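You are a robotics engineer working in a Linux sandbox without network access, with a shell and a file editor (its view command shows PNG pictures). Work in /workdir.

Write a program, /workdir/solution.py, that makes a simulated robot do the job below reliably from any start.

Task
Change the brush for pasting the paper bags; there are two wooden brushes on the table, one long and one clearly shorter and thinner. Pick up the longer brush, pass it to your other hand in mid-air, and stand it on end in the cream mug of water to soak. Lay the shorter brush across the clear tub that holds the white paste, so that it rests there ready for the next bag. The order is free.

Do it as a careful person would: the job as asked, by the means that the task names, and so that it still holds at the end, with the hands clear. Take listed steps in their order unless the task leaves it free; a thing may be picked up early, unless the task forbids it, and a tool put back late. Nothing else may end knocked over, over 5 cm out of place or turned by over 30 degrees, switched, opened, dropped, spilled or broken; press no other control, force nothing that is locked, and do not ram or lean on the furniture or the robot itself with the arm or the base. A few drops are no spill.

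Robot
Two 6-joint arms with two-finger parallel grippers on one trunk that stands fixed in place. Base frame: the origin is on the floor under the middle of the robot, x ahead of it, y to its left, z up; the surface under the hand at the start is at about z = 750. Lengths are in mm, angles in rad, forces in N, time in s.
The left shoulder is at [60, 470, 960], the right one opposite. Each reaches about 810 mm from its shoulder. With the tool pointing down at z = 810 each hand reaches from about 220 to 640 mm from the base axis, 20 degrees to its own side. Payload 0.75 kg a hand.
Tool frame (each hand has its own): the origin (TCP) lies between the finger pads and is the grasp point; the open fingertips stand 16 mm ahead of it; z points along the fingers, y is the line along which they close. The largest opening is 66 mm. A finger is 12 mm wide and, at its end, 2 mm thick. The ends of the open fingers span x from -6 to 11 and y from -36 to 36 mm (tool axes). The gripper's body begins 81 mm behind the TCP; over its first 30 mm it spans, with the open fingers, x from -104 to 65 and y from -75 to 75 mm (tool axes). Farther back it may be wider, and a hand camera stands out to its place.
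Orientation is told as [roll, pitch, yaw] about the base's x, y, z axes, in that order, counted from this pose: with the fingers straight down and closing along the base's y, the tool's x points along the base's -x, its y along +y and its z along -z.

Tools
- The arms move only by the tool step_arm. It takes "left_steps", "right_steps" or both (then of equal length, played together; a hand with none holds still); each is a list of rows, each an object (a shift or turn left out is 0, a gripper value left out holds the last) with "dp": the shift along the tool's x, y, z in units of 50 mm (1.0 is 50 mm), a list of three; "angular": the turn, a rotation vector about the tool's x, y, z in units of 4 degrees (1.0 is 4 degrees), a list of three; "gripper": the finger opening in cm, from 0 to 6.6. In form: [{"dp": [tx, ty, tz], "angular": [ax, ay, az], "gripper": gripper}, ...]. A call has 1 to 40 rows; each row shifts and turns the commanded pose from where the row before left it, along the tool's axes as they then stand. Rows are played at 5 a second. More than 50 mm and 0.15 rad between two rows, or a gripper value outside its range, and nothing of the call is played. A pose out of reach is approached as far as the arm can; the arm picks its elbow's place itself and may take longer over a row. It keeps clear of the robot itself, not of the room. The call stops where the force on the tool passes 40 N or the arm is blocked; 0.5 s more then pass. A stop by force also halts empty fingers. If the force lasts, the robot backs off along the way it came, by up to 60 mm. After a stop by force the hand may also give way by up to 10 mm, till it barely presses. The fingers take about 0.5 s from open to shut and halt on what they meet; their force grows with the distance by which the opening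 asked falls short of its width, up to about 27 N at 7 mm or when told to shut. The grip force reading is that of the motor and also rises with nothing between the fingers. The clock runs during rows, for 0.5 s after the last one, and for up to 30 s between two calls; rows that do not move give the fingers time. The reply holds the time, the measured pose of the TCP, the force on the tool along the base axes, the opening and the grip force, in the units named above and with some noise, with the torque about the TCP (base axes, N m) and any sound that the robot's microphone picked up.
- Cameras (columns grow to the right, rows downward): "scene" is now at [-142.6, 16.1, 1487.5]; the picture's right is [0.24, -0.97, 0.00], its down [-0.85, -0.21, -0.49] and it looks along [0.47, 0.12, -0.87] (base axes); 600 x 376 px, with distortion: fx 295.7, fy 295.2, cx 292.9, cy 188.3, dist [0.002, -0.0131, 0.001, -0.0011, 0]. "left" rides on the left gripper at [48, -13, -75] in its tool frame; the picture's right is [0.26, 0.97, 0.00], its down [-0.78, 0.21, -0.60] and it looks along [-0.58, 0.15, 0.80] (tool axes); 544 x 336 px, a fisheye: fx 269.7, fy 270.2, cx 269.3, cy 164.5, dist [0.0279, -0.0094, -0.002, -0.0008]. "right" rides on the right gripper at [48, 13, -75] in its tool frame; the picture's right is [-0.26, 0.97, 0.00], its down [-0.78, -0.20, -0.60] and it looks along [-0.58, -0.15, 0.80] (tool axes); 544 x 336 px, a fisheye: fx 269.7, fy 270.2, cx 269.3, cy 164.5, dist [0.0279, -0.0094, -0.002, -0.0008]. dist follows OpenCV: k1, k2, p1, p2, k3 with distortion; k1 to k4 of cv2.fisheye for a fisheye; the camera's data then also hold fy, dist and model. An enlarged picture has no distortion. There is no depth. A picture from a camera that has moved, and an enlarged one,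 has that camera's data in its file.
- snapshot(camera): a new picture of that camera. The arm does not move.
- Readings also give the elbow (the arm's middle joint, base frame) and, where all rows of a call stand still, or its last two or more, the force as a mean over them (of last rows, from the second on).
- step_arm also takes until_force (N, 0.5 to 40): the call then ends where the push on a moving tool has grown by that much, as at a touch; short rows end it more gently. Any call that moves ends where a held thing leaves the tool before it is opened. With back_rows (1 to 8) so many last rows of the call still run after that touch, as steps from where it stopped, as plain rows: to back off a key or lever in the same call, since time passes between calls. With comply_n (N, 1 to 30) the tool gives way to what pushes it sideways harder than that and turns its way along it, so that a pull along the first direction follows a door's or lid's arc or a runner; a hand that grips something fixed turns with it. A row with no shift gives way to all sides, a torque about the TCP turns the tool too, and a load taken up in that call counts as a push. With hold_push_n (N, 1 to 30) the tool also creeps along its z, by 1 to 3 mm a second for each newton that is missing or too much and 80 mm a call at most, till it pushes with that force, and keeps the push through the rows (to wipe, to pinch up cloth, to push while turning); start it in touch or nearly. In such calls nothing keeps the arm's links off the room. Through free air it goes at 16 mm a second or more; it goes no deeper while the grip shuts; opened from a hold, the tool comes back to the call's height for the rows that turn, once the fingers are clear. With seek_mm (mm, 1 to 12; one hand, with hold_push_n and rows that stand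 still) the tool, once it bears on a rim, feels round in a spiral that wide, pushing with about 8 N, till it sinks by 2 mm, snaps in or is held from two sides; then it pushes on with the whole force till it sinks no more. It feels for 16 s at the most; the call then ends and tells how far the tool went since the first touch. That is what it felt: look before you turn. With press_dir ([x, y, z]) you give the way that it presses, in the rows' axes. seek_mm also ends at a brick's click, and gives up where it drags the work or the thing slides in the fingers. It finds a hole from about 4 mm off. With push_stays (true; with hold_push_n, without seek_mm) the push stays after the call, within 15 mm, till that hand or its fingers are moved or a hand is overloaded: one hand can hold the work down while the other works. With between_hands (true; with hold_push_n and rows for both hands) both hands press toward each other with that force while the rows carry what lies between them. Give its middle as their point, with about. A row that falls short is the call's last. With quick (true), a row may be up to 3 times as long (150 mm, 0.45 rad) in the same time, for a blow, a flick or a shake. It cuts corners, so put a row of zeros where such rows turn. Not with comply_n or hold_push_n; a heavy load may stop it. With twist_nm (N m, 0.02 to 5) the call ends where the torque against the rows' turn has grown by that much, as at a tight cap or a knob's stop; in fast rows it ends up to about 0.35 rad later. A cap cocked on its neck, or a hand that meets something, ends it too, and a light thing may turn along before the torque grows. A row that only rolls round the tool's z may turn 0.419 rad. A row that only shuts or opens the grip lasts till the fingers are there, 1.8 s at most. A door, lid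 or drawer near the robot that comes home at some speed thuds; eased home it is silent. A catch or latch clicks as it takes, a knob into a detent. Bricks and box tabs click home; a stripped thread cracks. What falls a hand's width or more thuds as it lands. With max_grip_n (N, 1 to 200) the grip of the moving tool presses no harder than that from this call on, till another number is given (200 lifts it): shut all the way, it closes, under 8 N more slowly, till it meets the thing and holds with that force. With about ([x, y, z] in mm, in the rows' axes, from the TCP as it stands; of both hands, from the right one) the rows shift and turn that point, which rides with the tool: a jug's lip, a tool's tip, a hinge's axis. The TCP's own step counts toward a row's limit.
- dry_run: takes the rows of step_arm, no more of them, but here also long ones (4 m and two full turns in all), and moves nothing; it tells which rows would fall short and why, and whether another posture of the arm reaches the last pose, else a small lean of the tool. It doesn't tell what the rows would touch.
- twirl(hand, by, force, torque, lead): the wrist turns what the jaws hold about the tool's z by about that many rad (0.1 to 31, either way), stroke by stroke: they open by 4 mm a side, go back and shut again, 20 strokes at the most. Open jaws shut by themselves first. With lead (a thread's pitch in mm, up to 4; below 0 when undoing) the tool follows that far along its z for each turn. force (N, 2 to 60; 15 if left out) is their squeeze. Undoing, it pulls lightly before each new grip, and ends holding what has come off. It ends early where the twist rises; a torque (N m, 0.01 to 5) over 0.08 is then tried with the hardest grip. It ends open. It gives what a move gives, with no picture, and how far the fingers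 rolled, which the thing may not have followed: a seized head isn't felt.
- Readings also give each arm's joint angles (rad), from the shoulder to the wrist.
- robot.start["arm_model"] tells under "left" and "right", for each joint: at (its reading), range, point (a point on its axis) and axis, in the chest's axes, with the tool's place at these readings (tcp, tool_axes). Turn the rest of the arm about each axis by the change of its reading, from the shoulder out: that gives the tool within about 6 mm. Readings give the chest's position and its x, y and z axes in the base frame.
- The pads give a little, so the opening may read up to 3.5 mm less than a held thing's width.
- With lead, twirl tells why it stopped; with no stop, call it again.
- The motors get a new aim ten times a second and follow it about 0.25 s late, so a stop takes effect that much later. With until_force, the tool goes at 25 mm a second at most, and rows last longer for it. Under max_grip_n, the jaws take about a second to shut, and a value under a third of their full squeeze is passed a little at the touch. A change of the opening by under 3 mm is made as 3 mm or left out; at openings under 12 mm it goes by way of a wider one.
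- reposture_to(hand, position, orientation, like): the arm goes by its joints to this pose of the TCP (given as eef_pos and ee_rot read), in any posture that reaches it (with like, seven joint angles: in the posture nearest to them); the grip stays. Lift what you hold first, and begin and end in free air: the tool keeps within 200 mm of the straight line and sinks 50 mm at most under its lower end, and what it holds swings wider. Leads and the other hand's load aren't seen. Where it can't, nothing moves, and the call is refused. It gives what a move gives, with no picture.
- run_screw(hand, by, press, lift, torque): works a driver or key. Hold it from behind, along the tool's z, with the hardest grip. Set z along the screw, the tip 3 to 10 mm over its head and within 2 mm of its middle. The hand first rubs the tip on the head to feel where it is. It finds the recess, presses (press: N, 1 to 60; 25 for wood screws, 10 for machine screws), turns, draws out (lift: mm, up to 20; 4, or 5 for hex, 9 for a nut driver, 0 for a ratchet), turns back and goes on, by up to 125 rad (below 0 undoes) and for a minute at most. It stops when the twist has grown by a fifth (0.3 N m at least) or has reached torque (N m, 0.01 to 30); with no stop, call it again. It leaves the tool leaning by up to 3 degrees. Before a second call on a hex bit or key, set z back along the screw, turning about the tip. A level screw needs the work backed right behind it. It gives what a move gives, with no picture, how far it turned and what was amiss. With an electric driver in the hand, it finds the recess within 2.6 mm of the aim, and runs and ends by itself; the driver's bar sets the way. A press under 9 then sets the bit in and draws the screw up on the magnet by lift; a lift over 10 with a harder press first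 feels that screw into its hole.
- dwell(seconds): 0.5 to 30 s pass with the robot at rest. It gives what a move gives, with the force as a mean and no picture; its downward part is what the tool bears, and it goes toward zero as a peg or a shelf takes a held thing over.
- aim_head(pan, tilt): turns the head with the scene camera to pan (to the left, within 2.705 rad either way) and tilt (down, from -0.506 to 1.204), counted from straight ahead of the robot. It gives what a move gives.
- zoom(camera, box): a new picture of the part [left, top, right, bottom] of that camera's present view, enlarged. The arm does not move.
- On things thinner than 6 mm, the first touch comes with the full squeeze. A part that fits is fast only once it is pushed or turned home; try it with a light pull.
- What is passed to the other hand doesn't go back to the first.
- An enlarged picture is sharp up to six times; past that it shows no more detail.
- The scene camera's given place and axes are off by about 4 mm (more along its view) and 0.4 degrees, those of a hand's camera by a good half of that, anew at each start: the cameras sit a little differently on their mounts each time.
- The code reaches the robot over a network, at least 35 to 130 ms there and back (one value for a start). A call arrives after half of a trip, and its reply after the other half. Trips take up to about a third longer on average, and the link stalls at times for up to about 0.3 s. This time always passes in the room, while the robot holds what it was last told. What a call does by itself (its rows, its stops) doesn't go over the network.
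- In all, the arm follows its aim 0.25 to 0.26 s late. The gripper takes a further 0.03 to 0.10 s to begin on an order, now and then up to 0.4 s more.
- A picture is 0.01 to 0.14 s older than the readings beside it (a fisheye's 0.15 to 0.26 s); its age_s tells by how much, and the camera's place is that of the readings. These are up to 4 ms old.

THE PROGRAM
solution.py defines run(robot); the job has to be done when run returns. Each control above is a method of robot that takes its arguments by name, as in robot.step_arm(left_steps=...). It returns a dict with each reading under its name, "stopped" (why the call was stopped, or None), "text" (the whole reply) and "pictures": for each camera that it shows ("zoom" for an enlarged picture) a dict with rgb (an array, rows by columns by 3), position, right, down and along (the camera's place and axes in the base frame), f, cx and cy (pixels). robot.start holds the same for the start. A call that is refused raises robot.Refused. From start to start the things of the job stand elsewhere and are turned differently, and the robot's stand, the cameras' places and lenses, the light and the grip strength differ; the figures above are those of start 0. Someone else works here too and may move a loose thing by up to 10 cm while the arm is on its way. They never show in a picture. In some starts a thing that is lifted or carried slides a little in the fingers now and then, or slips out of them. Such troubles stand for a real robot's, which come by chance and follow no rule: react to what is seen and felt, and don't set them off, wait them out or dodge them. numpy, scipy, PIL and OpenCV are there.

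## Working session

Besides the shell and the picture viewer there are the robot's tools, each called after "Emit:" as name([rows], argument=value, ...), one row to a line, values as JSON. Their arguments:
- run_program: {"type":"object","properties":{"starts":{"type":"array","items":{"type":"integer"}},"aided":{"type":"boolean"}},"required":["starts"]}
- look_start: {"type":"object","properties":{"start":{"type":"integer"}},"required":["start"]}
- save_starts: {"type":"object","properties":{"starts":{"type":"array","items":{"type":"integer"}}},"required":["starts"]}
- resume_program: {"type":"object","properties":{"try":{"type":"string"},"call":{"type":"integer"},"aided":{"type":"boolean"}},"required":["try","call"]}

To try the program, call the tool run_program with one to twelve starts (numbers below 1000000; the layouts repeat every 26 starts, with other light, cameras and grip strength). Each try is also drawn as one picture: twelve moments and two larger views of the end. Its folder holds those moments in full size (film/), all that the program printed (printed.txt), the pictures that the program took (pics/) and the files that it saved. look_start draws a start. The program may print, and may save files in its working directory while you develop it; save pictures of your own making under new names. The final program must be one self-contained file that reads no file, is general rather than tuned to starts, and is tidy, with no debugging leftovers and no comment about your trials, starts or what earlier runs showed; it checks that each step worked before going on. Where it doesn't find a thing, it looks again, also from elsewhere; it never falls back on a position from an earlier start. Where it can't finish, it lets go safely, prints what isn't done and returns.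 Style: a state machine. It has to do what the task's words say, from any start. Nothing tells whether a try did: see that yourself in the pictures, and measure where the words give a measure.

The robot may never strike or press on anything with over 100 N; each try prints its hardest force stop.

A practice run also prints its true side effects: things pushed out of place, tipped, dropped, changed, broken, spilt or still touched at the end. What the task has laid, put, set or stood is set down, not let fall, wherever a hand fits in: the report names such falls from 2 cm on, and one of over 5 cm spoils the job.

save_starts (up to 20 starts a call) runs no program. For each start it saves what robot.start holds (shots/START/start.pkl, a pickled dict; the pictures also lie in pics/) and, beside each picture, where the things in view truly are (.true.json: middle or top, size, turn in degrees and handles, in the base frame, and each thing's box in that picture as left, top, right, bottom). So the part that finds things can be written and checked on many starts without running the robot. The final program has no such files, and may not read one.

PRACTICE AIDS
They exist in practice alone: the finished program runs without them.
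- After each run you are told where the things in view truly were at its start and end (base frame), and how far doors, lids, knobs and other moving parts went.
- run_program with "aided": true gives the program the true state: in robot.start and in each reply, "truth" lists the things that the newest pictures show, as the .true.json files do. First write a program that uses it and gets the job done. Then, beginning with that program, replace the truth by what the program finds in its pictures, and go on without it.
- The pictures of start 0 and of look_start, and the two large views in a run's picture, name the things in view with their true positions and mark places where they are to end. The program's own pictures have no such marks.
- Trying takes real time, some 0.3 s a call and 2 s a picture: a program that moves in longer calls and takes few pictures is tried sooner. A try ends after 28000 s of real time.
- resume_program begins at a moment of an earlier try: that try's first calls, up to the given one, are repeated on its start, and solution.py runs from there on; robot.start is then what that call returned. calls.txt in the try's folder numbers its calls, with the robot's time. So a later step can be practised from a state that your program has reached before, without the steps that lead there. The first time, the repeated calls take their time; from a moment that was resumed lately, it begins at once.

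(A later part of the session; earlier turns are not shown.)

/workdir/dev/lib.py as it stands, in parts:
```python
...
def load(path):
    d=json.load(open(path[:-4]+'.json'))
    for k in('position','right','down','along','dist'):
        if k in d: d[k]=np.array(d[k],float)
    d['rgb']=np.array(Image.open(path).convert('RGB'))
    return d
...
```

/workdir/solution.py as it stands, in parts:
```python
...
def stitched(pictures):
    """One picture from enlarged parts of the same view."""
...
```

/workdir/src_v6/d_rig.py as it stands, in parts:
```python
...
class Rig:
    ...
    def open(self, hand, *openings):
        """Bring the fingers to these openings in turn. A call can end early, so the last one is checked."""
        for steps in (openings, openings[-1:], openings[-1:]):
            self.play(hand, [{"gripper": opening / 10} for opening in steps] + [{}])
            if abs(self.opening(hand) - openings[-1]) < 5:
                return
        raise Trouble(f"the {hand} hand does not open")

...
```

Emit:
run_program(starts=[1014,1015,1016,1017,1018,1019,1020,1021,1022], aided=false)

```text
start 1014: the program ran to its end; ended at 176 s after 93 calls; force stops 0; side effects: none; picture: runs/039_start1014/film.png
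truly, at the start (base frame, mm): paste brush middle [414.0, 63.0, 811.0], turned 64.0 degrees; mug middle [391.0, -166.0, 797.0], turned -89.0 degrees; narrow brush middle [264.0, -57.0, 755.0], turned -118.0 degrees; paste tub middle [429.0, 63.0, 778.0], turned -81.0 degrees; starch paste middle [424.0, 77.0, 769.0]; half-made paper bag middle [368.0, 358.0, 754.0]; bone folder middle [442.0, -289.0, 753.0], turned -18.0 degrees; card mat middle [375.0, 362.0, 750.0], its own corners [[238.0, 591.0, 750.0], [226.0, 138.0, 750.0], [509.0, 151.0, 750.0], [525.0, 568.0, 750.0]], 100% lying open; paper sheet under the former middle [366.0, 392.0, 751.0], its own corners [[213.0, 618.0, 750.0], [224.0, 149.0, 751.0], [519.0, 189.0, 751.0], [508.0, 610.0, 750.0]], 100% lying open; cardboard former middle [453.0, 359.0, 753.0], turned -90.0 degrees; spare blank middle [681.0, -134.0, 751.0], its own corners [[551.0, 78.0, 751.0], [546.0, -342.0, 751.0], [811.0, -345.0, 751.0], [816.0, 75.0, 751.0]], 100% lying open; spare blank middle [683.0, -138.0, 752.0], its own corners [[555.0, 75.0, 752.0], [546.0, -345.0, 752.0], [811.0, -350.0, 752.0], [820.0, 70.0, 752.0]], 100% lying open; spare blank middle [684.0, -128.0, 751.0], its own corners [[549.0, 81.0, 751.0], [554.0, -339.0, 751.0], [819.0, -337.0, 751.0], [814.0, 83.0, 751.0]], 100% lying open; spare blank middle [683.0, -135.0, 750.0], its own corners [[556.0, 78.0, 750.0], [546.0, -342.0, 750.0], [811.0, -349.0, 751.0], [821.0, 71.0, 750.0]], 100% lying open; spare blank middle [689.0, -128.0, 751.0], its own corners [[553.0, 80.0, 751.0], [560.0, -340.0, 751.0], [825.0, -336.0, 751.0], [818.0, 84.0, 751.0]], 100% lying open; spare blank middle [687.0, -140.0, 750.0], its own corners [[550.0, 66.0, 750.0], [560.0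, -353.0, 750.0], [825.0, -347.0, 750.0], [814.0, 73.0, 750.0]], 100% lying open
truly, at the end (base frame, mm): paste brush middle [428.0, -96.0, 898.0], turned -127.0 degrees; mug middle [391.0, -166.0, 797.0], turned -89.0 degrees; narrow brush middle [416.0, 59.0, 810.0], turned 6.0 degrees; paste tub middle [429.0, 64.0, 778.0], turned -81.0 degrees; paper sheet under the former middle [366.0, 392.0, 751.0], its own corners [[213.0, 618.0, 750.0], [224.0, 149.0, 751.0], [519.0, 189.0, 751.0], [508.0, 610.0, 750.0]], 100% lying open; half-made paper bag middle [368.0, 358.0, 754.0]; card mat middle [375.0, 362.0, 750.0], its own corners [[238.0, 591.0, 750.0], [226.0, 138.0, 750.0], [509.0, 151.0, 750.0], [525.0, 568.0, 750.0]], 100% lying open; cardboard former middle [453.0, 359.0, 753.0], turned -90.0 degrees; bone folder middle [442.0, -289.0, 753.0], turned -18.0 degrees; paper bag middle [475.0, 711.0, 752.0]; paper bag middle [500.0, 750.0, 782.0]; paper bag middle [478.0, 758.0, 775.0]; paper bag middle [479.0, 753.0, 771.0]; paper bag middle [492.0, 755.0, 778.0]; paper bag middle [478.0, 750.0, 768.0]; paper bag middle [473.0, 749.0, 764.0]
Done.

start 1015: the program ran to its end; ended at 161 s after 102 calls; force stops 0; side effects: none; picture: runs/039_start1015/film.png
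truly, at the start (base frame, mm): paste brush middle [364.0, 63.0, 811.0], turned 64.0 degrees; mug middle [392.0, -180.0, 797.0], turned -157.0 degrees; narrow brush middle [255.0, -31.0, 755.0], turned 99.0 degrees; paste tub middle [379.0, 64.0, 778.0], turned -81.0 degrees; bone folder middle [392.0, -289.0, 753.0], turned -18.0 degrees; starch paste middle [374.0, 77.0, 769.0]; spare blank middle [631.0, -134.0, 751.0], its own corners [[501.0, 78.0, 751.0], [496.0, -342.0, 751.0], [761.0, -345.0, 751.0], [766.0, 75.0, 751.0]], 100% lying open; spare blank middle [633.0, -137.0, 752.0], its own corners [[505.0, 75.0, 752.0], [496.0, -345.0, 752.0], [761.0, -350.0, 752.0], [770.0, 70.0, 752.0]], 100% lying open; spare blank middle [633.0, -135.0, 750.0], its own corners [[506.0, 78.0, 750.0], [496.0, -342.0, 750.0], [761.0, -348.0, 751.0], [771.0, 71.0, 750.0]], 100% lying open; half-made paper bag middle [318.0, 358.0, 754.0]; spare blank middle [634.0, -128.0, 751.0], its own corners [[499.0, 81.0, 751.0], [504.0, -339.0, 751.0], [769.0, -336.0, 751.0], [764.0, 84.0, 751.0]], 100% lying open; spare blank middle [637.0, -140.0, 750.0], its own corners [[500.0, 67.0, 750.0], [511.0, -353.0, 750.0], [775.0, -346.0, 750.0], [764.0, 74.0, 750.0]], 100% lying open; spare blank middle [639.0, -128.0, 751.0], its own corners [[503.0, 80.0, 751.0], [510.0, -340.0, 751.0], [775.0, -335.0, 751.0], [768.0, 85.0, 751.0]], 100% lying open; card mat middle [325.0, 362.0, 750.0], its own corners [[188.0, 591.0, 750.0], [176.0, 138.0, 750.0], [459.0, 151.0, 750.0], [475.0, 568.0, 750.0]], 100% lying open; cardboard former middle [403.0, 359.0, 753.0], turned -90.0 degrees; paper sheet under the former middle [316.0, 392.0, 751.0], its own corners [[163.0, 618.0, 750.0], [174.0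, 149.0, 751.0], [469.0, 189.0, 751.0], [458.0, 610.0, 750.0]], 100% lying open
truly, at the end (base frame, mm): paste brush middle [392.0, -236.0, 898.0], turned 76.0 degrees; mug middle [392.0, -180.0, 797.0], turned -159.0 degrees; narrow brush middle [368.0, 59.0, 810.0], turned 9.0 degrees; paste tub middle [379.0, 64.0, 778.0], turned -81.0 degrees; paper sheet under the former middle [316.0, 392.0, 751.0], its own corners [[163.0, 618.0, 750.0], [174.0, 149.0, 751.0], [469.0, 189.0, 751.0], [458.0, 610.0, 750.0]], 100% lying open; half-made paper bag middle [318.0, 358.0, 754.0]; card mat middle [325.0, 362.0, 750.0], its own corners [[188.0, 591.0, 750.0], [176.0, 138.0, 750.0], [459.0, 151.0, 750.0], [475.0, 568.0, 750.0]], 100% lying open; cardboard former middle [403.0, 359.0, 753.0], turned -90.0 degrees; bone folder middle [392.0, -289.0, 753.0], turned -18.0 degrees; paper bag middle [425.0, 711.0, 752.0]; paper bag middle [450.0, 750.0, 782.0]; paper bag middle [442.0, 755.0, 778.0]; paper bag middle [428.0, 758.0, 775.0]; paper bag middle [429.0, 753.0, 771.0]; paper bag middle [428.0, 750.0, 768.0]; paper bag middle [423.0, 749.0, 764.0]
Done.

start 1016: the program ran to its end; ended at 154 s after 94 calls; force stops 0; side effects: none; picture: runs/039_start1016/film.png
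truly, at the start (base frame, mm): paste brush middle [414.0, 163.0, 811.0], turned 64.0 degrees; mug middle [424.0, -69.0, 797.0], turned 30.0 degrees; narrow brush middle [243.0, 45.0, 755.0], turned -113.0 degrees; paste tub middle [429.0, 163.0, 778.0], turned -81.0 degrees; bone folder middle [442.0, -189.0, 753.0], turned -18.0 degrees; starch paste middle [424.0, 177.0, 769.0]; half-made paper bag middle [368.0, 458.0, 754.0]; card mat middle [375.0, 462.0, 750.0], its own corners [[238.0, 691.0, 750.0], [226.0, 238.0, 750.0], [509.0, 251.0, 750.0], [525.0, 668.0, 750.0]], 100% lying open; paper sheet under the former middle [366.0, 492.0, 751.0], its own corners [[213.0, 718.0, 750.0], [224.0, 249.0, 751.0], [519.0, 289.0, 751.0], [508.0, 710.0, 750.0]], 100% lying open; cardboard former middle [453.0, 459.0, 753.0], turned -90.0 degrees; spare blank middle [681.0, -34.0, 751.0], its own corners [[551.0, 178.0, 751.0], [546.0, -242.0, 751.0], [811.0, -245.0, 751.0], [816.0, 175.0, 751.0]], 100% lying open; spare blank middle [683.0, -38.0, 752.0], its own corners [[555.0, 175.0, 752.0], [546.0, -245.0, 752.0], [811.0, -250.0, 752.0], [820.0, 170.0, 752.0]], 100% lying open; spare blank middle [683.0, -35.0, 750.0], its own corners [[556.0, 178.0, 750.0], [546.0, -242.0, 750.0], [811.0, -249.0, 751.0], [821.0, 171.0, 750.0]], 100% lying open; spare blank middle [684.0, -28.0, 751.0], its own corners [[549.0, 181.0, 751.0], [554.0, -239.0, 751.0], [819.0, -237.0, 751.0], [814.0, 183.0, 751.0]], 100% lying open; spare blank middle [687.0, -40.0, 750.0], its own corners [[550.0, 166.0, 750.0], [560.0, -253.0, 750.0], [825.0, -247.0, 750.0], [814.0, 173.0, 750.0]], 100% lying open; spare blank middle [689.0, -28.0, 751.0], its own corners [[553.0, 180.0, 751.0], [560.0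, -240.0, 751.0], [825.0, -236.0, 751.0], [818.0, 184.0, 751.0]], 100% lying open
truly, at the end (base frame, mm): paste brush middle [473.0, -93.0, 901.0], turned 167.0 degrees; mug middle [424.0, -69.0, 797.0], turned 30.0 degrees; narrow brush middle [421.0, 164.0, 810.0], turned 9.0 degrees; paste tub middle [429.0, 164.0, 778.0], turned -81.0 degrees; half-made paper bag middle [368.0, 458.0, 754.0]; paper sheet under the former middle [366.0, 492.0, 751.0], its own corners [[213.0, 718.0, 750.0], [224.0, 249.0, 751.0], [519.0, 289.0, 751.0], [508.0, 710.0, 750.0]], 100% lying open; card mat middle [375.0, 462.0, 750.0], its own corners [[238.0, 691.0, 750.0], [226.0, 238.0, 750.0], [509.0, 251.0, 750.0], [525.0, 668.0, 750.0]], 100% lying open; cardboard former middle [453.0, 459.0, 753.0], turned -90.0 degrees; starch paste middle [433.0, 163.0, 772.0]
Done.

start 1017: the program ran to its end; ended at 181 s after 103 calls; force stops 0; side effects: none; picture: runs/039_start1017/film.png
truly, at the start (base frame, mm): paste brush middle [264.0, 338.0, 811.0], turned 109.0 degrees; mug middle [412.0, 158.0, 797.0], turned -135.0 degrees; narrow brush middle [239.0, 183.0, 755.0], turned 138.0 degrees; paste tub middle [282.0, 349.0, 778.0], turned -35.0 degrees; starch paste middle [273.0, 355.0, 769.0]; cardboard former middle [67.0, 574.0, 753.0], turned -45.0 degrees; card mat middle [9.0, 521.0, 750.0], its own corners [[-249.0, 586.0, 750.0], [63.0, 258.0, 750.0], [253.0, 467.0, 750.0], [-30.0, 773.0, 750.0]], 100% lying open; paper sheet under the former middle [-18.0, 536.0, 751.0], its own corners [[-286.0, 587.0, 750.0], [53.0, 264.0, 751.0], [233.0, 501.0, 751.0], [-72.0, 791.0, 750.0]], 100% lying open; small paper sheet middle [395.0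, 639.0, 751.0], its own corners [[292.0, 634.0, 751.0], [379.0, 537.0, 751.0], [498.0, 644.0, 751.0], [411.0, 741.0, 751.0]], 100% lying open; small paper sheet middle [395.0, 642.0, 751.0], its own corners [[293.0, 630.0, 751.0], [386.0, 539.0, 751.0], [498.0, 653.0, 751.0], [405.0, 744.0, 751.0]], 100% lying open; small paper sheet middle [395.0, 644.0, 751.0], its own corners [[293.0, 632.0, 751.0], [386.0, 542.0, 751.0], [497.0, 657.0, 751.0], [404.0, 747.0, 751.0]], 100% lying open; small paper sheet middle [402.0, 641.0, 750.0], its own corners [[299.0, 634.0, 750.0], [388.0, 539.0, 750.0], [505.0, 648.0, 750.0], [416.0, 744.0, 750.0]], 100% lying open; spare blank middle [574.0, 393.0, 751.0], its own corners [[331.0, 446.0, 751.0], [631.0, 152.0, 751.0], [817.0, 341.0, 751.0], [517.0, 635.0, 751.0]], 100% lying open; spare blank middle [578.0, 397.0, 751.0], its own corners [[334.0, 447.0, 751.0], [637.0, 156.0, 751.0], [821.0, 346.0, 751.0], [519.0, 638.0, 751.0]], 100% lying open; spare blank middle [576.0, 387.0, 751.0], its own corners [[335.0, 445.0, 751.0], [628.0, 145.0, 751.0], [818.0, 330.0, 751.0], [524.0, 630.0, 751.0]], 100% lying open; spare blank middle [580.0, 386.0, 752.0], its own corners [[339.0, 446.0, 752.0], [630.0, 142.0, 752.0], [821.0, 326.0, 752.0], [530.0, 629.0, 752.0]], 100% lying open
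truly, at the end (base frame, mm): paste brush middle [468.0, 123.0, 900.0], turned 136.0 degrees; mug middle [412.0, 158.0, 797.0], turned -135.0 degrees; narrow brush middle [288.0, 361.0, 810.0], turned -124.0 degrees; paste tub middle [282.0, 348.0, 778.0], turned -35.0 degrees; starch paste middle [273.0, 355.0, 769.0]; small paper sheet middle [395.0, 639.0, 751.0], its own corners [[292.0, 634.0, 751.0], [379.0, 537.0, 751.0], [498.0, 644.0, 751.0], [411.0, 741.0, 751.0]], 100% lying open; small paper sheet middle [395.0, 642.0, 751.0], its own corners [[293.0, 630.0, 751.0], [386.0, 539.0, 751.0], [498.0, 653.0, 751.0], [405.0, 744.0, 751.0]], 100% lying open; small paper sheet middle [402.0, 641.0, 750.0], its own corners [[299.0, 634.0, 750.0], [388.0, 539.0, 750.0], [505.0, 648.0, 750.0], [416.0, 744.0, 750.0]], 100% lying open; small paper sheet middle [395.0, 644.0, 751.0], its own corners [[293.0, 632.0, 751.0], [386.0, 542.0, 751.0], [497.0, 657.0, 751.0], [404.0, 747.0, 751.0]], 100% lying open; spare blank middle [574.0, 393.0, 751.0], its own corners [[331.0, 446.0, 751.0], [631.0, 152.0, 751.0], [817.0, 341.0, 751.0], [517.0, 635.0, 751.0]], 100% lying open; spare blank middle [578.0, 397.0, 751.0], its own corners [[334.0, 447.0, 751.0], [637.0, 156.0, 751.0], [821.0, 346.0, 751.0], [519.0, 638.0, 751.0]], 100% lying open; spare blank middle [576.0, 387.0, 751.0], its own corners [[335.0, 445.0, 751.0], [628.0, 145.0, 751.0], [818.0, 330.0, 751.0], [524.0, 630.0, 751.0]], 100% lying open; spare blank middle [579.0, 388.0, 750.0], its own corners [[338.0, 448.0, 750.0], [628.0, 144.0, 750.0], [820.0, 327.0, 751.0], [530.0, 631.0, 750.0]], 100% lying open; spare blank middle [580.0, 386.0, 752.0], its own corners [[339.0, 446.0, 752.0], [630.0, 142.0,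 752.0], [821.0, 326.0, 752.0], [530.0, 629.0, 752.0]], 100% lying open; spare blank middle [585.0, 387.0, 750.0], its own corners [[341.0, 436.0, 750.0], [646.0, 147.0, 750.0], [829.0, 339.0, 750.0], [524.0, 628.0, 750.0]], 100% lying open; cardboard former middle [67.0, 574.0, 753.0], turned -45.0 degrees
pick_narrow: the narrow brush is no longer where it was
Done.

start 1018: the program ran to its end; ended at 140 s after 89 calls; force stops 0; side effects: none; picture: runs/039_start1018/film.png
truly, at the start (base frame, mm): paste brush middle [364.0, 113.0, 811.0], turned 64.0 degrees; mug middle [372.0, -128.0, 797.0], turned 165.0 degrees; narrow brush middle [250.0, -111.0, 755.0], turned 91.0 degrees; paste tub middle [379.0, 114.0, 778.0], turned -81.0 degrees; starch paste middle [374.0, 127.0, 769.0]; bone folder middle [392.0, -239.0, 753.0], turned -18.0 degrees; half-made paper bag middle [318.0, 408.0, 754.0]; card mat middle [325.0, 412.0, 750.0], its own corners [[188.0, 641.0, 750.0], [176.0, 188.0, 750.0], [459.0, 201.0, 750.0], [475.0, 618.0, 750.0]], 100% lying open; cardboard former middle [403.0, 409.0, 753.0], turned -90.0 degrees; paper sheet under the former middle [316.0, 442.0, 751.0], its own corners [[163.0, 668.0, 750.0], [174.0, 199.0, 751.0], [469.0, 239.0, 751.0], [458.0, 660.0, 750.0]], 100% lying open
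truly, at the end (base frame, mm): paste brush middle [442.0, -98.0, 898.0], turned -150.0 degrees; mug middle [372.0, -129.0, 797.0], turned 165.0 degrees; narrow brush middle [355.0, 102.0, 810.0], turned 18.0 degrees; paste tub middle [379.0, 114.0, 778.0], turned -81.0 degrees; paper sheet under the former middle [316.0, 442.0, 751.0], its own corners [[163.0, 668.0, 750.0], [174.0, 199.0, 751.0], [469.0, 239.0, 751.0], [458.0, 660.0, 750.0]], 100% lying open; half-made paper bag middle [318.0, 408.0, 754.0]; card mat middle [325.0, 412.0, 750.0], its own corners [[188.0, 641.0, 750.0], [176.0, 188.0, 750.0], [459.0, 201.0, 750.0], [475.0, 618.0, 750.0]], 100% lying open; cardboard former middle [403.0, 409.0, 753.0], turned -90.0 degrees; bone folder middle [392.0, -239.0, 753.0], turned -18.0 degrees; paper bag middle [425.0, 761.0, 752.0]; paper bag middle [450.0, 800.0, 782.0]; paper bag middle [522.0, 722.0, 753.0]; paper bag middle [442.0, 805.0, 778.0]; paper bag middle [429.0, 803.0, 771.0]; paper bag middle [428.0, 800.0, 768.0]; paper bag middle [428.0, 808.0, 775.0]
Done.

start 1019: the program ran to its end; ended at 156 s after 92 calls; force stops 0; side effects: none; picture: runs/039_start1019/film.png
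truly, at the start (base frame, mm): paste brush middle [464.0, 113.0, 811.0], turned 64.0 degrees; mug middle [461.0, -114.0, 797.0], turned -159.0 degrees; narrow brush middle [288.0, -77.0, 755.0], turned -112.0 degrees; paste tub middle [479.0, 113.0, 778.0], turned -81.0 degrees; starch paste middle [474.0, 127.0, 769.0]; half-made paper bag middle [418.0, 408.0, 754.0]; card mat middle [425.0, 412.0, 750.0], its own corners [[288.0, 641.0, 750.0], [276.0, 188.0, 750.0], [559.0, 201.0, 750.0], [575.0, 618.0, 750.0]], 100% lying open; paper sheet under the former middle [416.0, 442.0, 751.0], its own corners [[263.0, 668.0, 750.0], [274.0, 199.0, 751.0], [569.0, 239.0, 751.0], [558.0, 660.0, 750.0]], 100% lying open; cardboard former middle [503.0, 409.0, 753.0], turned -90.0 degrees; bone folder middle [492.0, -239.0, 753.0], turned -18.0 degrees
truly, at the end (base frame, mm): paste brush middle [542.0, -116.0, 898.0], turned 168.0 degrees; mug middle [461.0, -114.0, 797.0], turned -159.0 degrees; narrow brush middle [477.0, 111.0, 810.0], turned 9.0 degrees; paste tub middle [479.0, 114.0, 778.0], turned -81.0 degrees; paper sheet under the former middle [416.0, 442.0, 751.0], its own corners [[263.0, 668.0, 750.0], [274.0, 199.0, 751.0], [569.0, 239.0, 751.0], [558.0, 660.0, 750.0]], 100% lying open; half-made paper bag middle [418.0, 408.0, 754.0]; card mat middle [425.0, 412.0, 750.0], its own corners [[288.0, 641.0, 750.0], [276.0, 188.0, 750.0], [559.0, 201.0, 750.0], [575.0, 618.0, 750.0]], 100% lying open; cardboard former middle [503.0, 409.0, 753.0], turned -90.0 degrees; bone folder middle [492.0, -239.0, 753.0], turned -18.0 degrees
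Done.

start 1020: the program ran to its end; ended at 158 s after 100 calls; force stops 0; side effects: none; picture: runs/039_start1020/film.png
truly, at the start (base frame, mm): paste brush middle [414.0, 163.0, 811.0], turned 64.0 degrees; mug middle [440.0, -48.0, 797.0], turned -90.0 degrees; narrow brush middle [238.0, 90.0, 755.0], turned -76.0 degrees; paste tub middle [429.0, 163.0, 778.0], turned -81.0 degrees; bone folder middle [442.0, -189.0, 753.0], turned -18.0 degrees; starch paste middle [424.0, 177.0, 769.0]; spare blank middle [681.0, -34.0, 751.0], its own corners [[551.0, 178.0, 751.0], [546.0, -242.0, 751.0], [811.0, -245.0, 751.0], [816.0, 175.0, 751.0]], 100% lying open; spare blank middle [683.0, -38.0, 752.0], its own corners [[555.0, 175.0, 752.0], [546.0, -245.0, 752.0], [811.0, -250.0, 752.0], [820.0, 170.0, 752.0]], 100% lying open; spare blank middle [683.0, -35.0, 750.0], its own corners [[556.0, 178.0, 750.0], [546.0, -242.0, 750.0], [811.0, -249.0, 751.0], [821.0, 171.0, 750.0]], 100% lying open; spare blank middle [684.0, -28.0, 751.0], its own corners [[549.0, 181.0, 751.0], [554.0, -239.0, 751.0], [819.0, -237.0, 751.0], [814.0, 183.0, 751.0]], 100% lying open; spare blank middle [687.0, -40.0, 750.0], its own corners [[550.0, 166.0, 750.0], [560.0, -253.0, 750.0], [825.0, -247.0, 750.0], [814.0, 173.0, 750.0]], 100% lying open; spare blank middle [689.0, -28.0, 751.0], its own corners [[553.0, 180.0, 751.0], [560.0, -240.0, 751.0], [825.0, -236.0, 751.0], [818.0, 184.0, 751.0]], 100% lying open; half-made paper bag middle [368.0, 458.0, 754.0]; card mat middle [375.0, 462.0, 750.0], its own corners [[238.0, 691.0, 750.0], [226.0, 238.0, 750.0], [509.0, 251.0, 750.0], [525.0, 668.0, 750.0]], 100% lying open
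truly, at the end (base frame, mm): paste brush middle [504.0, -22.0, 898.0], turned -176.0 degrees; mug middle [440.0, -48.0, 797.0], turned -90.0 degrees; narrow brush middle [413.0, 157.0, 810.0], turned 10.0 degrees; paste tub middle [429.0, 164.0, 778.0], turned -81.0 degrees; half-made paper bag middle [368.0, 458.0, 754.0]; paper sheet under the former middle [366.0, 492.0, 751.0], its own corners [[213.0, 718.0, 750.0], [224.0, 249.0, 751.0], [519.0, 289.0, 751.0], [508.0, 710.0, 750.0]], 100% lying open; card mat middle [375.0, 462.0, 750.0], its own corners [[238.0, 691.0, 750.0], [226.0, 238.0, 750.0], [509.0, 251.0, 750.0], [525.0, 668.0, 750.0]], 100% lying open; cardboard former middle [453.0, 459.0, 753.0], turned -90.0 degrees; starch paste middle [430.0, 171.0, 770.0]
Done.

start 1021: the program ran to its end; ended at 147 s after 90 calls; force stops 0; side effects: none; picture: runs/039_start1021/film.png
truly, at the start (base frame, mm): paste brush middle [464.0, 13.0, 811.0], turned 64.0 degrees; mug middle [487.0, -227.0, 797.0], turned 168.0 degrees; narrow brush middle [320.0, -26.0, 755.0], turned -63.0 degrees; paste tub middle [479.0, 14.0, 778.0], turned -81.0 degrees; starch paste middle [474.0, 27.0, 769.0]; half-made paper bag middle [418.0, 308.0, 754.0]; card mat middle [425.0, 312.0, 750.0], its own corners [[288.0, 541.0, 750.0], [276.0, 88.0, 750.0], [559.0, 101.0, 750.0], [575.0, 518.0, 750.0]], 100% lying open; paper sheet under the former middle [416.0, 342.0, 751.0], its own corners [[263.0, 568.0, 750.0], [274.0, 99.0, 751.0], [569.0, 139.0, 751.0], [558.0, 560.0, 750.0]], 100% lying open; cardboard former middle [503.0, 309.0, 753.0], turned -90.0 degrees; bone folder middle [492.0, -339.0, 753.0], turned -18.0 degrees
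truly, at the end (base frame, mm): paste brush middle [546.0, -280.0, 898.0], turned 128.0 degrees; mug middle [487.0, -227.0, 797.0], turned 168.0 degrees; narrow brush middle [452.0, 26.0, 810.0], turned 12.0 degrees; paste tub middle [479.0, 14.0, 778.0], turned -81.0 degrees; paper sheet under the former middle [416.0, 342.0, 751.0], its own corners [[263.0, 568.0, 750.0], [274.0, 99.0, 751.0], [569.0, 139.0, 751.0], [558.0, 560.0, 750.0]], 100% lying open; half-made paper bag middle [418.0, 308.0, 754.0]; card mat middle [425.0, 312.0, 750.0], its own corners [[288.0, 541.0, 750.0], [276.0, 88.0, 750.0], [559.0, 101.0, 750.0], [575.0, 518.0, 750.0]], 100% lying open; bone folder middle [492.0, -339.0, 753.0], turned -18.0 degrees; cardboard former middle [503.0, 309.0, 753.0], turned -90.0 degrees; paper bag middle [525.0, 661.0, 752.0]; paper bag middle [550.0, 700.0, 782.0]; paper bag middle [528.0, 708.0, 775.0]; paper bag middle [529.0, 703.0, 771.0]; paper bag middle [528.0, 700.0, 768.0]; paper bag middle [542.0, 705.0, 778.0]; paper bag middle [523.0, 699.0, 764.0]
Done.

start 1022: the program ran to its end; ended at 155 s after 99 calls; force stops 0; side effects: none; picture: runs/039_start1022/film.png
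truly, at the start (base frame, mm): paste brush middle [414.0, 63.0, 811.0], turned 64.0 degrees; mug middle [388.0, -186.0, 797.0], turned 2.0 degrees; narrow brush middle [239.0, -112.0, 755.0], turned -95.0 degrees; paste tub middle [429.0, 63.0, 778.0], turned -81.0 degrees; starch paste middle [424.0, 77.0, 769.0]; bone folder middle [442.0, -289.0, 753.0], turned -18.0 degrees; half-made paper bag middle [368.0, 358.0, 754.0]; card mat middle [375.0, 362.0, 750.0], its own corners [[238.0, 591.0, 750.0], [226.0, 138.0, 750.0], [509.0, 151.0, 750.0], [525.0, 568.0, 750.0]], 100% lying open; cardboard former middle [453.0, 359.0, 753.0], turned -90.0 degrees; paper sheet under the former middle [366.0, 392.0, 751.0], its own corners [[213.0, 618.0, 750.0], [224.0, 149.0, 751.0], [519.0, 189.0, 751.0], [508.0, 610.0, 750.0]], 100% lying open; spare blank middle [681.0, -134.0, 751.0], its own corners [[551.0, 78.0, 751.0], [546.0, -342.0, 751.0], [811.0, -345.0, 751.0], [816.0, 75.0, 751.0]], 100% lying open; spare blank middle [683.0, -138.0, 752.0], its own corners [[555.0, 75.0, 752.0], [546.0, -345.0, 752.0], [811.0, -350.0, 752.0], [820.0, 70.0, 752.0]], 100% lying open; spare blank middle [683.0, -135.0, 750.0], its own corners [[556.0, 78.0, 750.0], [546.0, -342.0, 750.0], [811.0, -349.0, 751.0], [821.0, 71.0, 750.0]], 100% lying open; spare blank middle [684.0, -128.0, 751.0], its own corners [[549.0, 81.0, 751.0], [554.0, -339.0, 751.0], [819.0, -337.0, 751.0], [814.0, 83.0, 751.0]], 100% lying open; spare blank middle [687.0, -140.0, 750.0], its own corners [[550.0, 66.0, 750.0], [560.0, -353.0, 750.0], [825.0, -347.0, 750.0], [814.0, 73.0, 750.0]], 100% lying open; spare blank middle [689.0, -128.0, 751.0], its own corners [[553.0, 80.0, 751.0], [560.0, -340.0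, 751.0], [825.0, -336.0, 751.0], [818.0, 84.0, 751.0]], 100% lying open
truly, at the end (base frame, mm): paste brush middle [429.0, -161.0, 898.0], turned -158.0 degrees; mug middle [388.0, -186.0, 797.0], turned 2.0 degrees; narrow brush middle [421.0, 61.0, 810.0], turned 9.0 degrees; paste tub middle [429.0, 64.0, 778.0], turned -81.0 degrees; paper sheet under the former middle [366.0, 392.0, 751.0], its own corners [[213.0, 618.0, 750.0], [224.0, 149.0, 751.0], [519.0, 189.0, 751.0], [508.0, 610.0, 750.0]], 100% lying open; half-made paper bag middle [368.0, 358.0, 754.0]; card mat middle [375.0, 362.0, 750.0], its own corners [[238.0, 591.0, 750.0], [226.0, 138.0, 750.0], [509.0, 151.0, 750.0], [525.0, 568.0, 750.0]], 100% lying open; cardboard former middle [453.0, 359.0, 753.0], turned -90.0 degrees; bone folder middle [442.0, -289.0, 753.0], turned -18.0 degrees; paper bag middle [475.0, 711.0, 752.0]; paper bag middle [500.0, 750.0, 782.0]; paper bag middle [478.0, 758.0, 775.0]; paper bag middle [479.0, 753.0, 771.0]; paper bag middle [492.0, 755.0, 778.0]; paper bag middle [478.0, 750.0, 768.0]; paper bag middle [473.0, 749.0, 764.0]
Done.
```

View /workdir/runs/039_start1014/film.png

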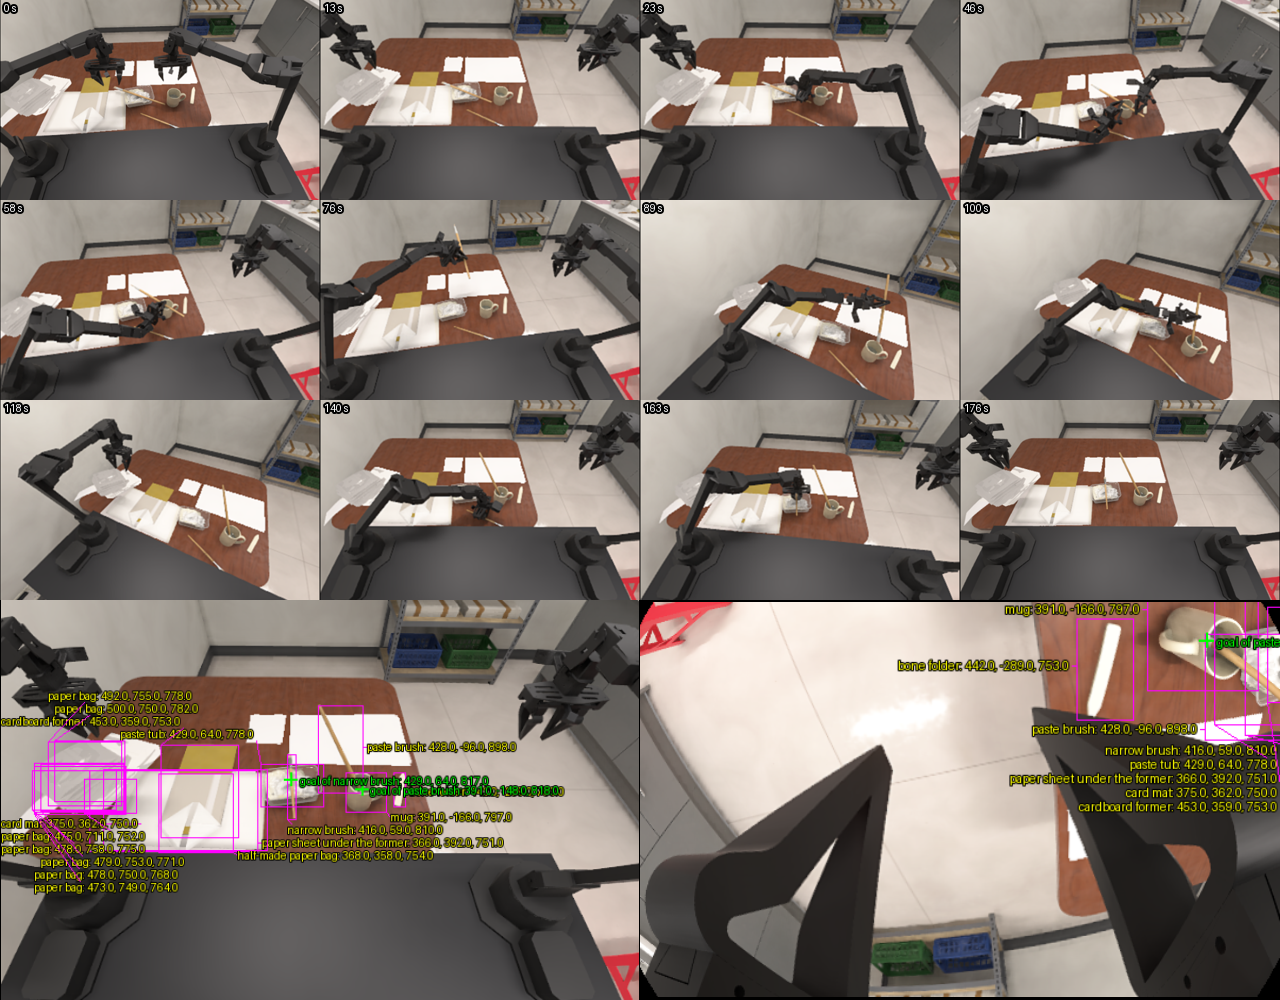

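```bash
cd /workdir/runs/039_start1014 && ls . film && python3 -c "
from PIL import Image
import glob
for f in sorted(glob.glob('film/*'))+['film.png']:
    try: print(f, Image.open(f).size)
    except Exception as e: print(f,e)
"; cat printed.txt
```

```text
.:
calls.txt
film
film.png
pics
printed.txt
solution.py

film:
00_0s.png
01_13s.png
02_23s.png
03_46s.png
04_58s.png
05_76s.png
06_89s.png
07_100s.png
08_118s.png
09_140s.png
10_163s.png
11_176s.png
film/00_0s.png (640, 400)
film/01_13s.png (640, 400)
film/02_23s.png (640, 400)
film/03_46s.png (640, 400)
film/04_58s.png (640, 400)
film/05_76s.png (640, 400)
film/06_89s.png (640, 400)
film/07_100s.png (640, 400)
film/08_118s.png (640, 400)
film/09_140s.png (640, 400)
film/10_163s.png (640, 400)
film/11_176s.png (640, 400)
film.png (1280, 1000)
Done.
```

```bash
cd /workdir && ls runs/039_start1014/pics | tail -10 && cat > dev/ends.py <<'E'
"""Montage of the last overview of each try: usage ends.py RUN OUT"""
import sys, glob, json, os, numpy as np
from PIL import Image, ImageDraw
sys.path.insert(0,'/workdir')
import solution as S
tiles=[]
for d in sorted(sum([glob.glob(f'/workdir/runs/{r}_start*') for r in sys.argv[1].split(',')],[])):
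    fs=sorted(glob.glob(d+'/pics/*zoom*.png'))[-4:]
    parts=[]
    for f in fs:
        c=json.load(open(f[:-4]+'.json')); c=c.get('camera',c)
        c['rgb']=np.array(Image.open(f).convert('RGB')); c.setdefault('f',c.get('fx'))
        parts.append(c)
    st=S.stitched(parts)
    im=Image.fromarray(st['rgb']); w,h=im.size
    im=im.crop((int(w*.05),int(h*.1),int(w*.95),int(h*.98))).resize((630,370),Image.LANCZOS)
    ImageDraw.Draw(im).text((4,4),os.path.basename(d),fill=(255,0,0))
    tiles.append(im)
cols=3; rows=-(-len(tiles)//cols)
M=Image.new('RGB',(630*cols,370*rows))
for i,t in enumerate(tiles): M.paste(t,(630*(i%cols),370*(i//cols)))
M.save(sys.argv[2])
E
python3 dev/ends.py 039 /workdir/dev/ends039.png
```

```text
106_zoom.json
106_zoom.png
113_zoom.json
113_zoom.png
114_zoom.json
114_zoom.png
115_zoom.json
115_zoom.png
116_zoom.json
116_zoom.png
```

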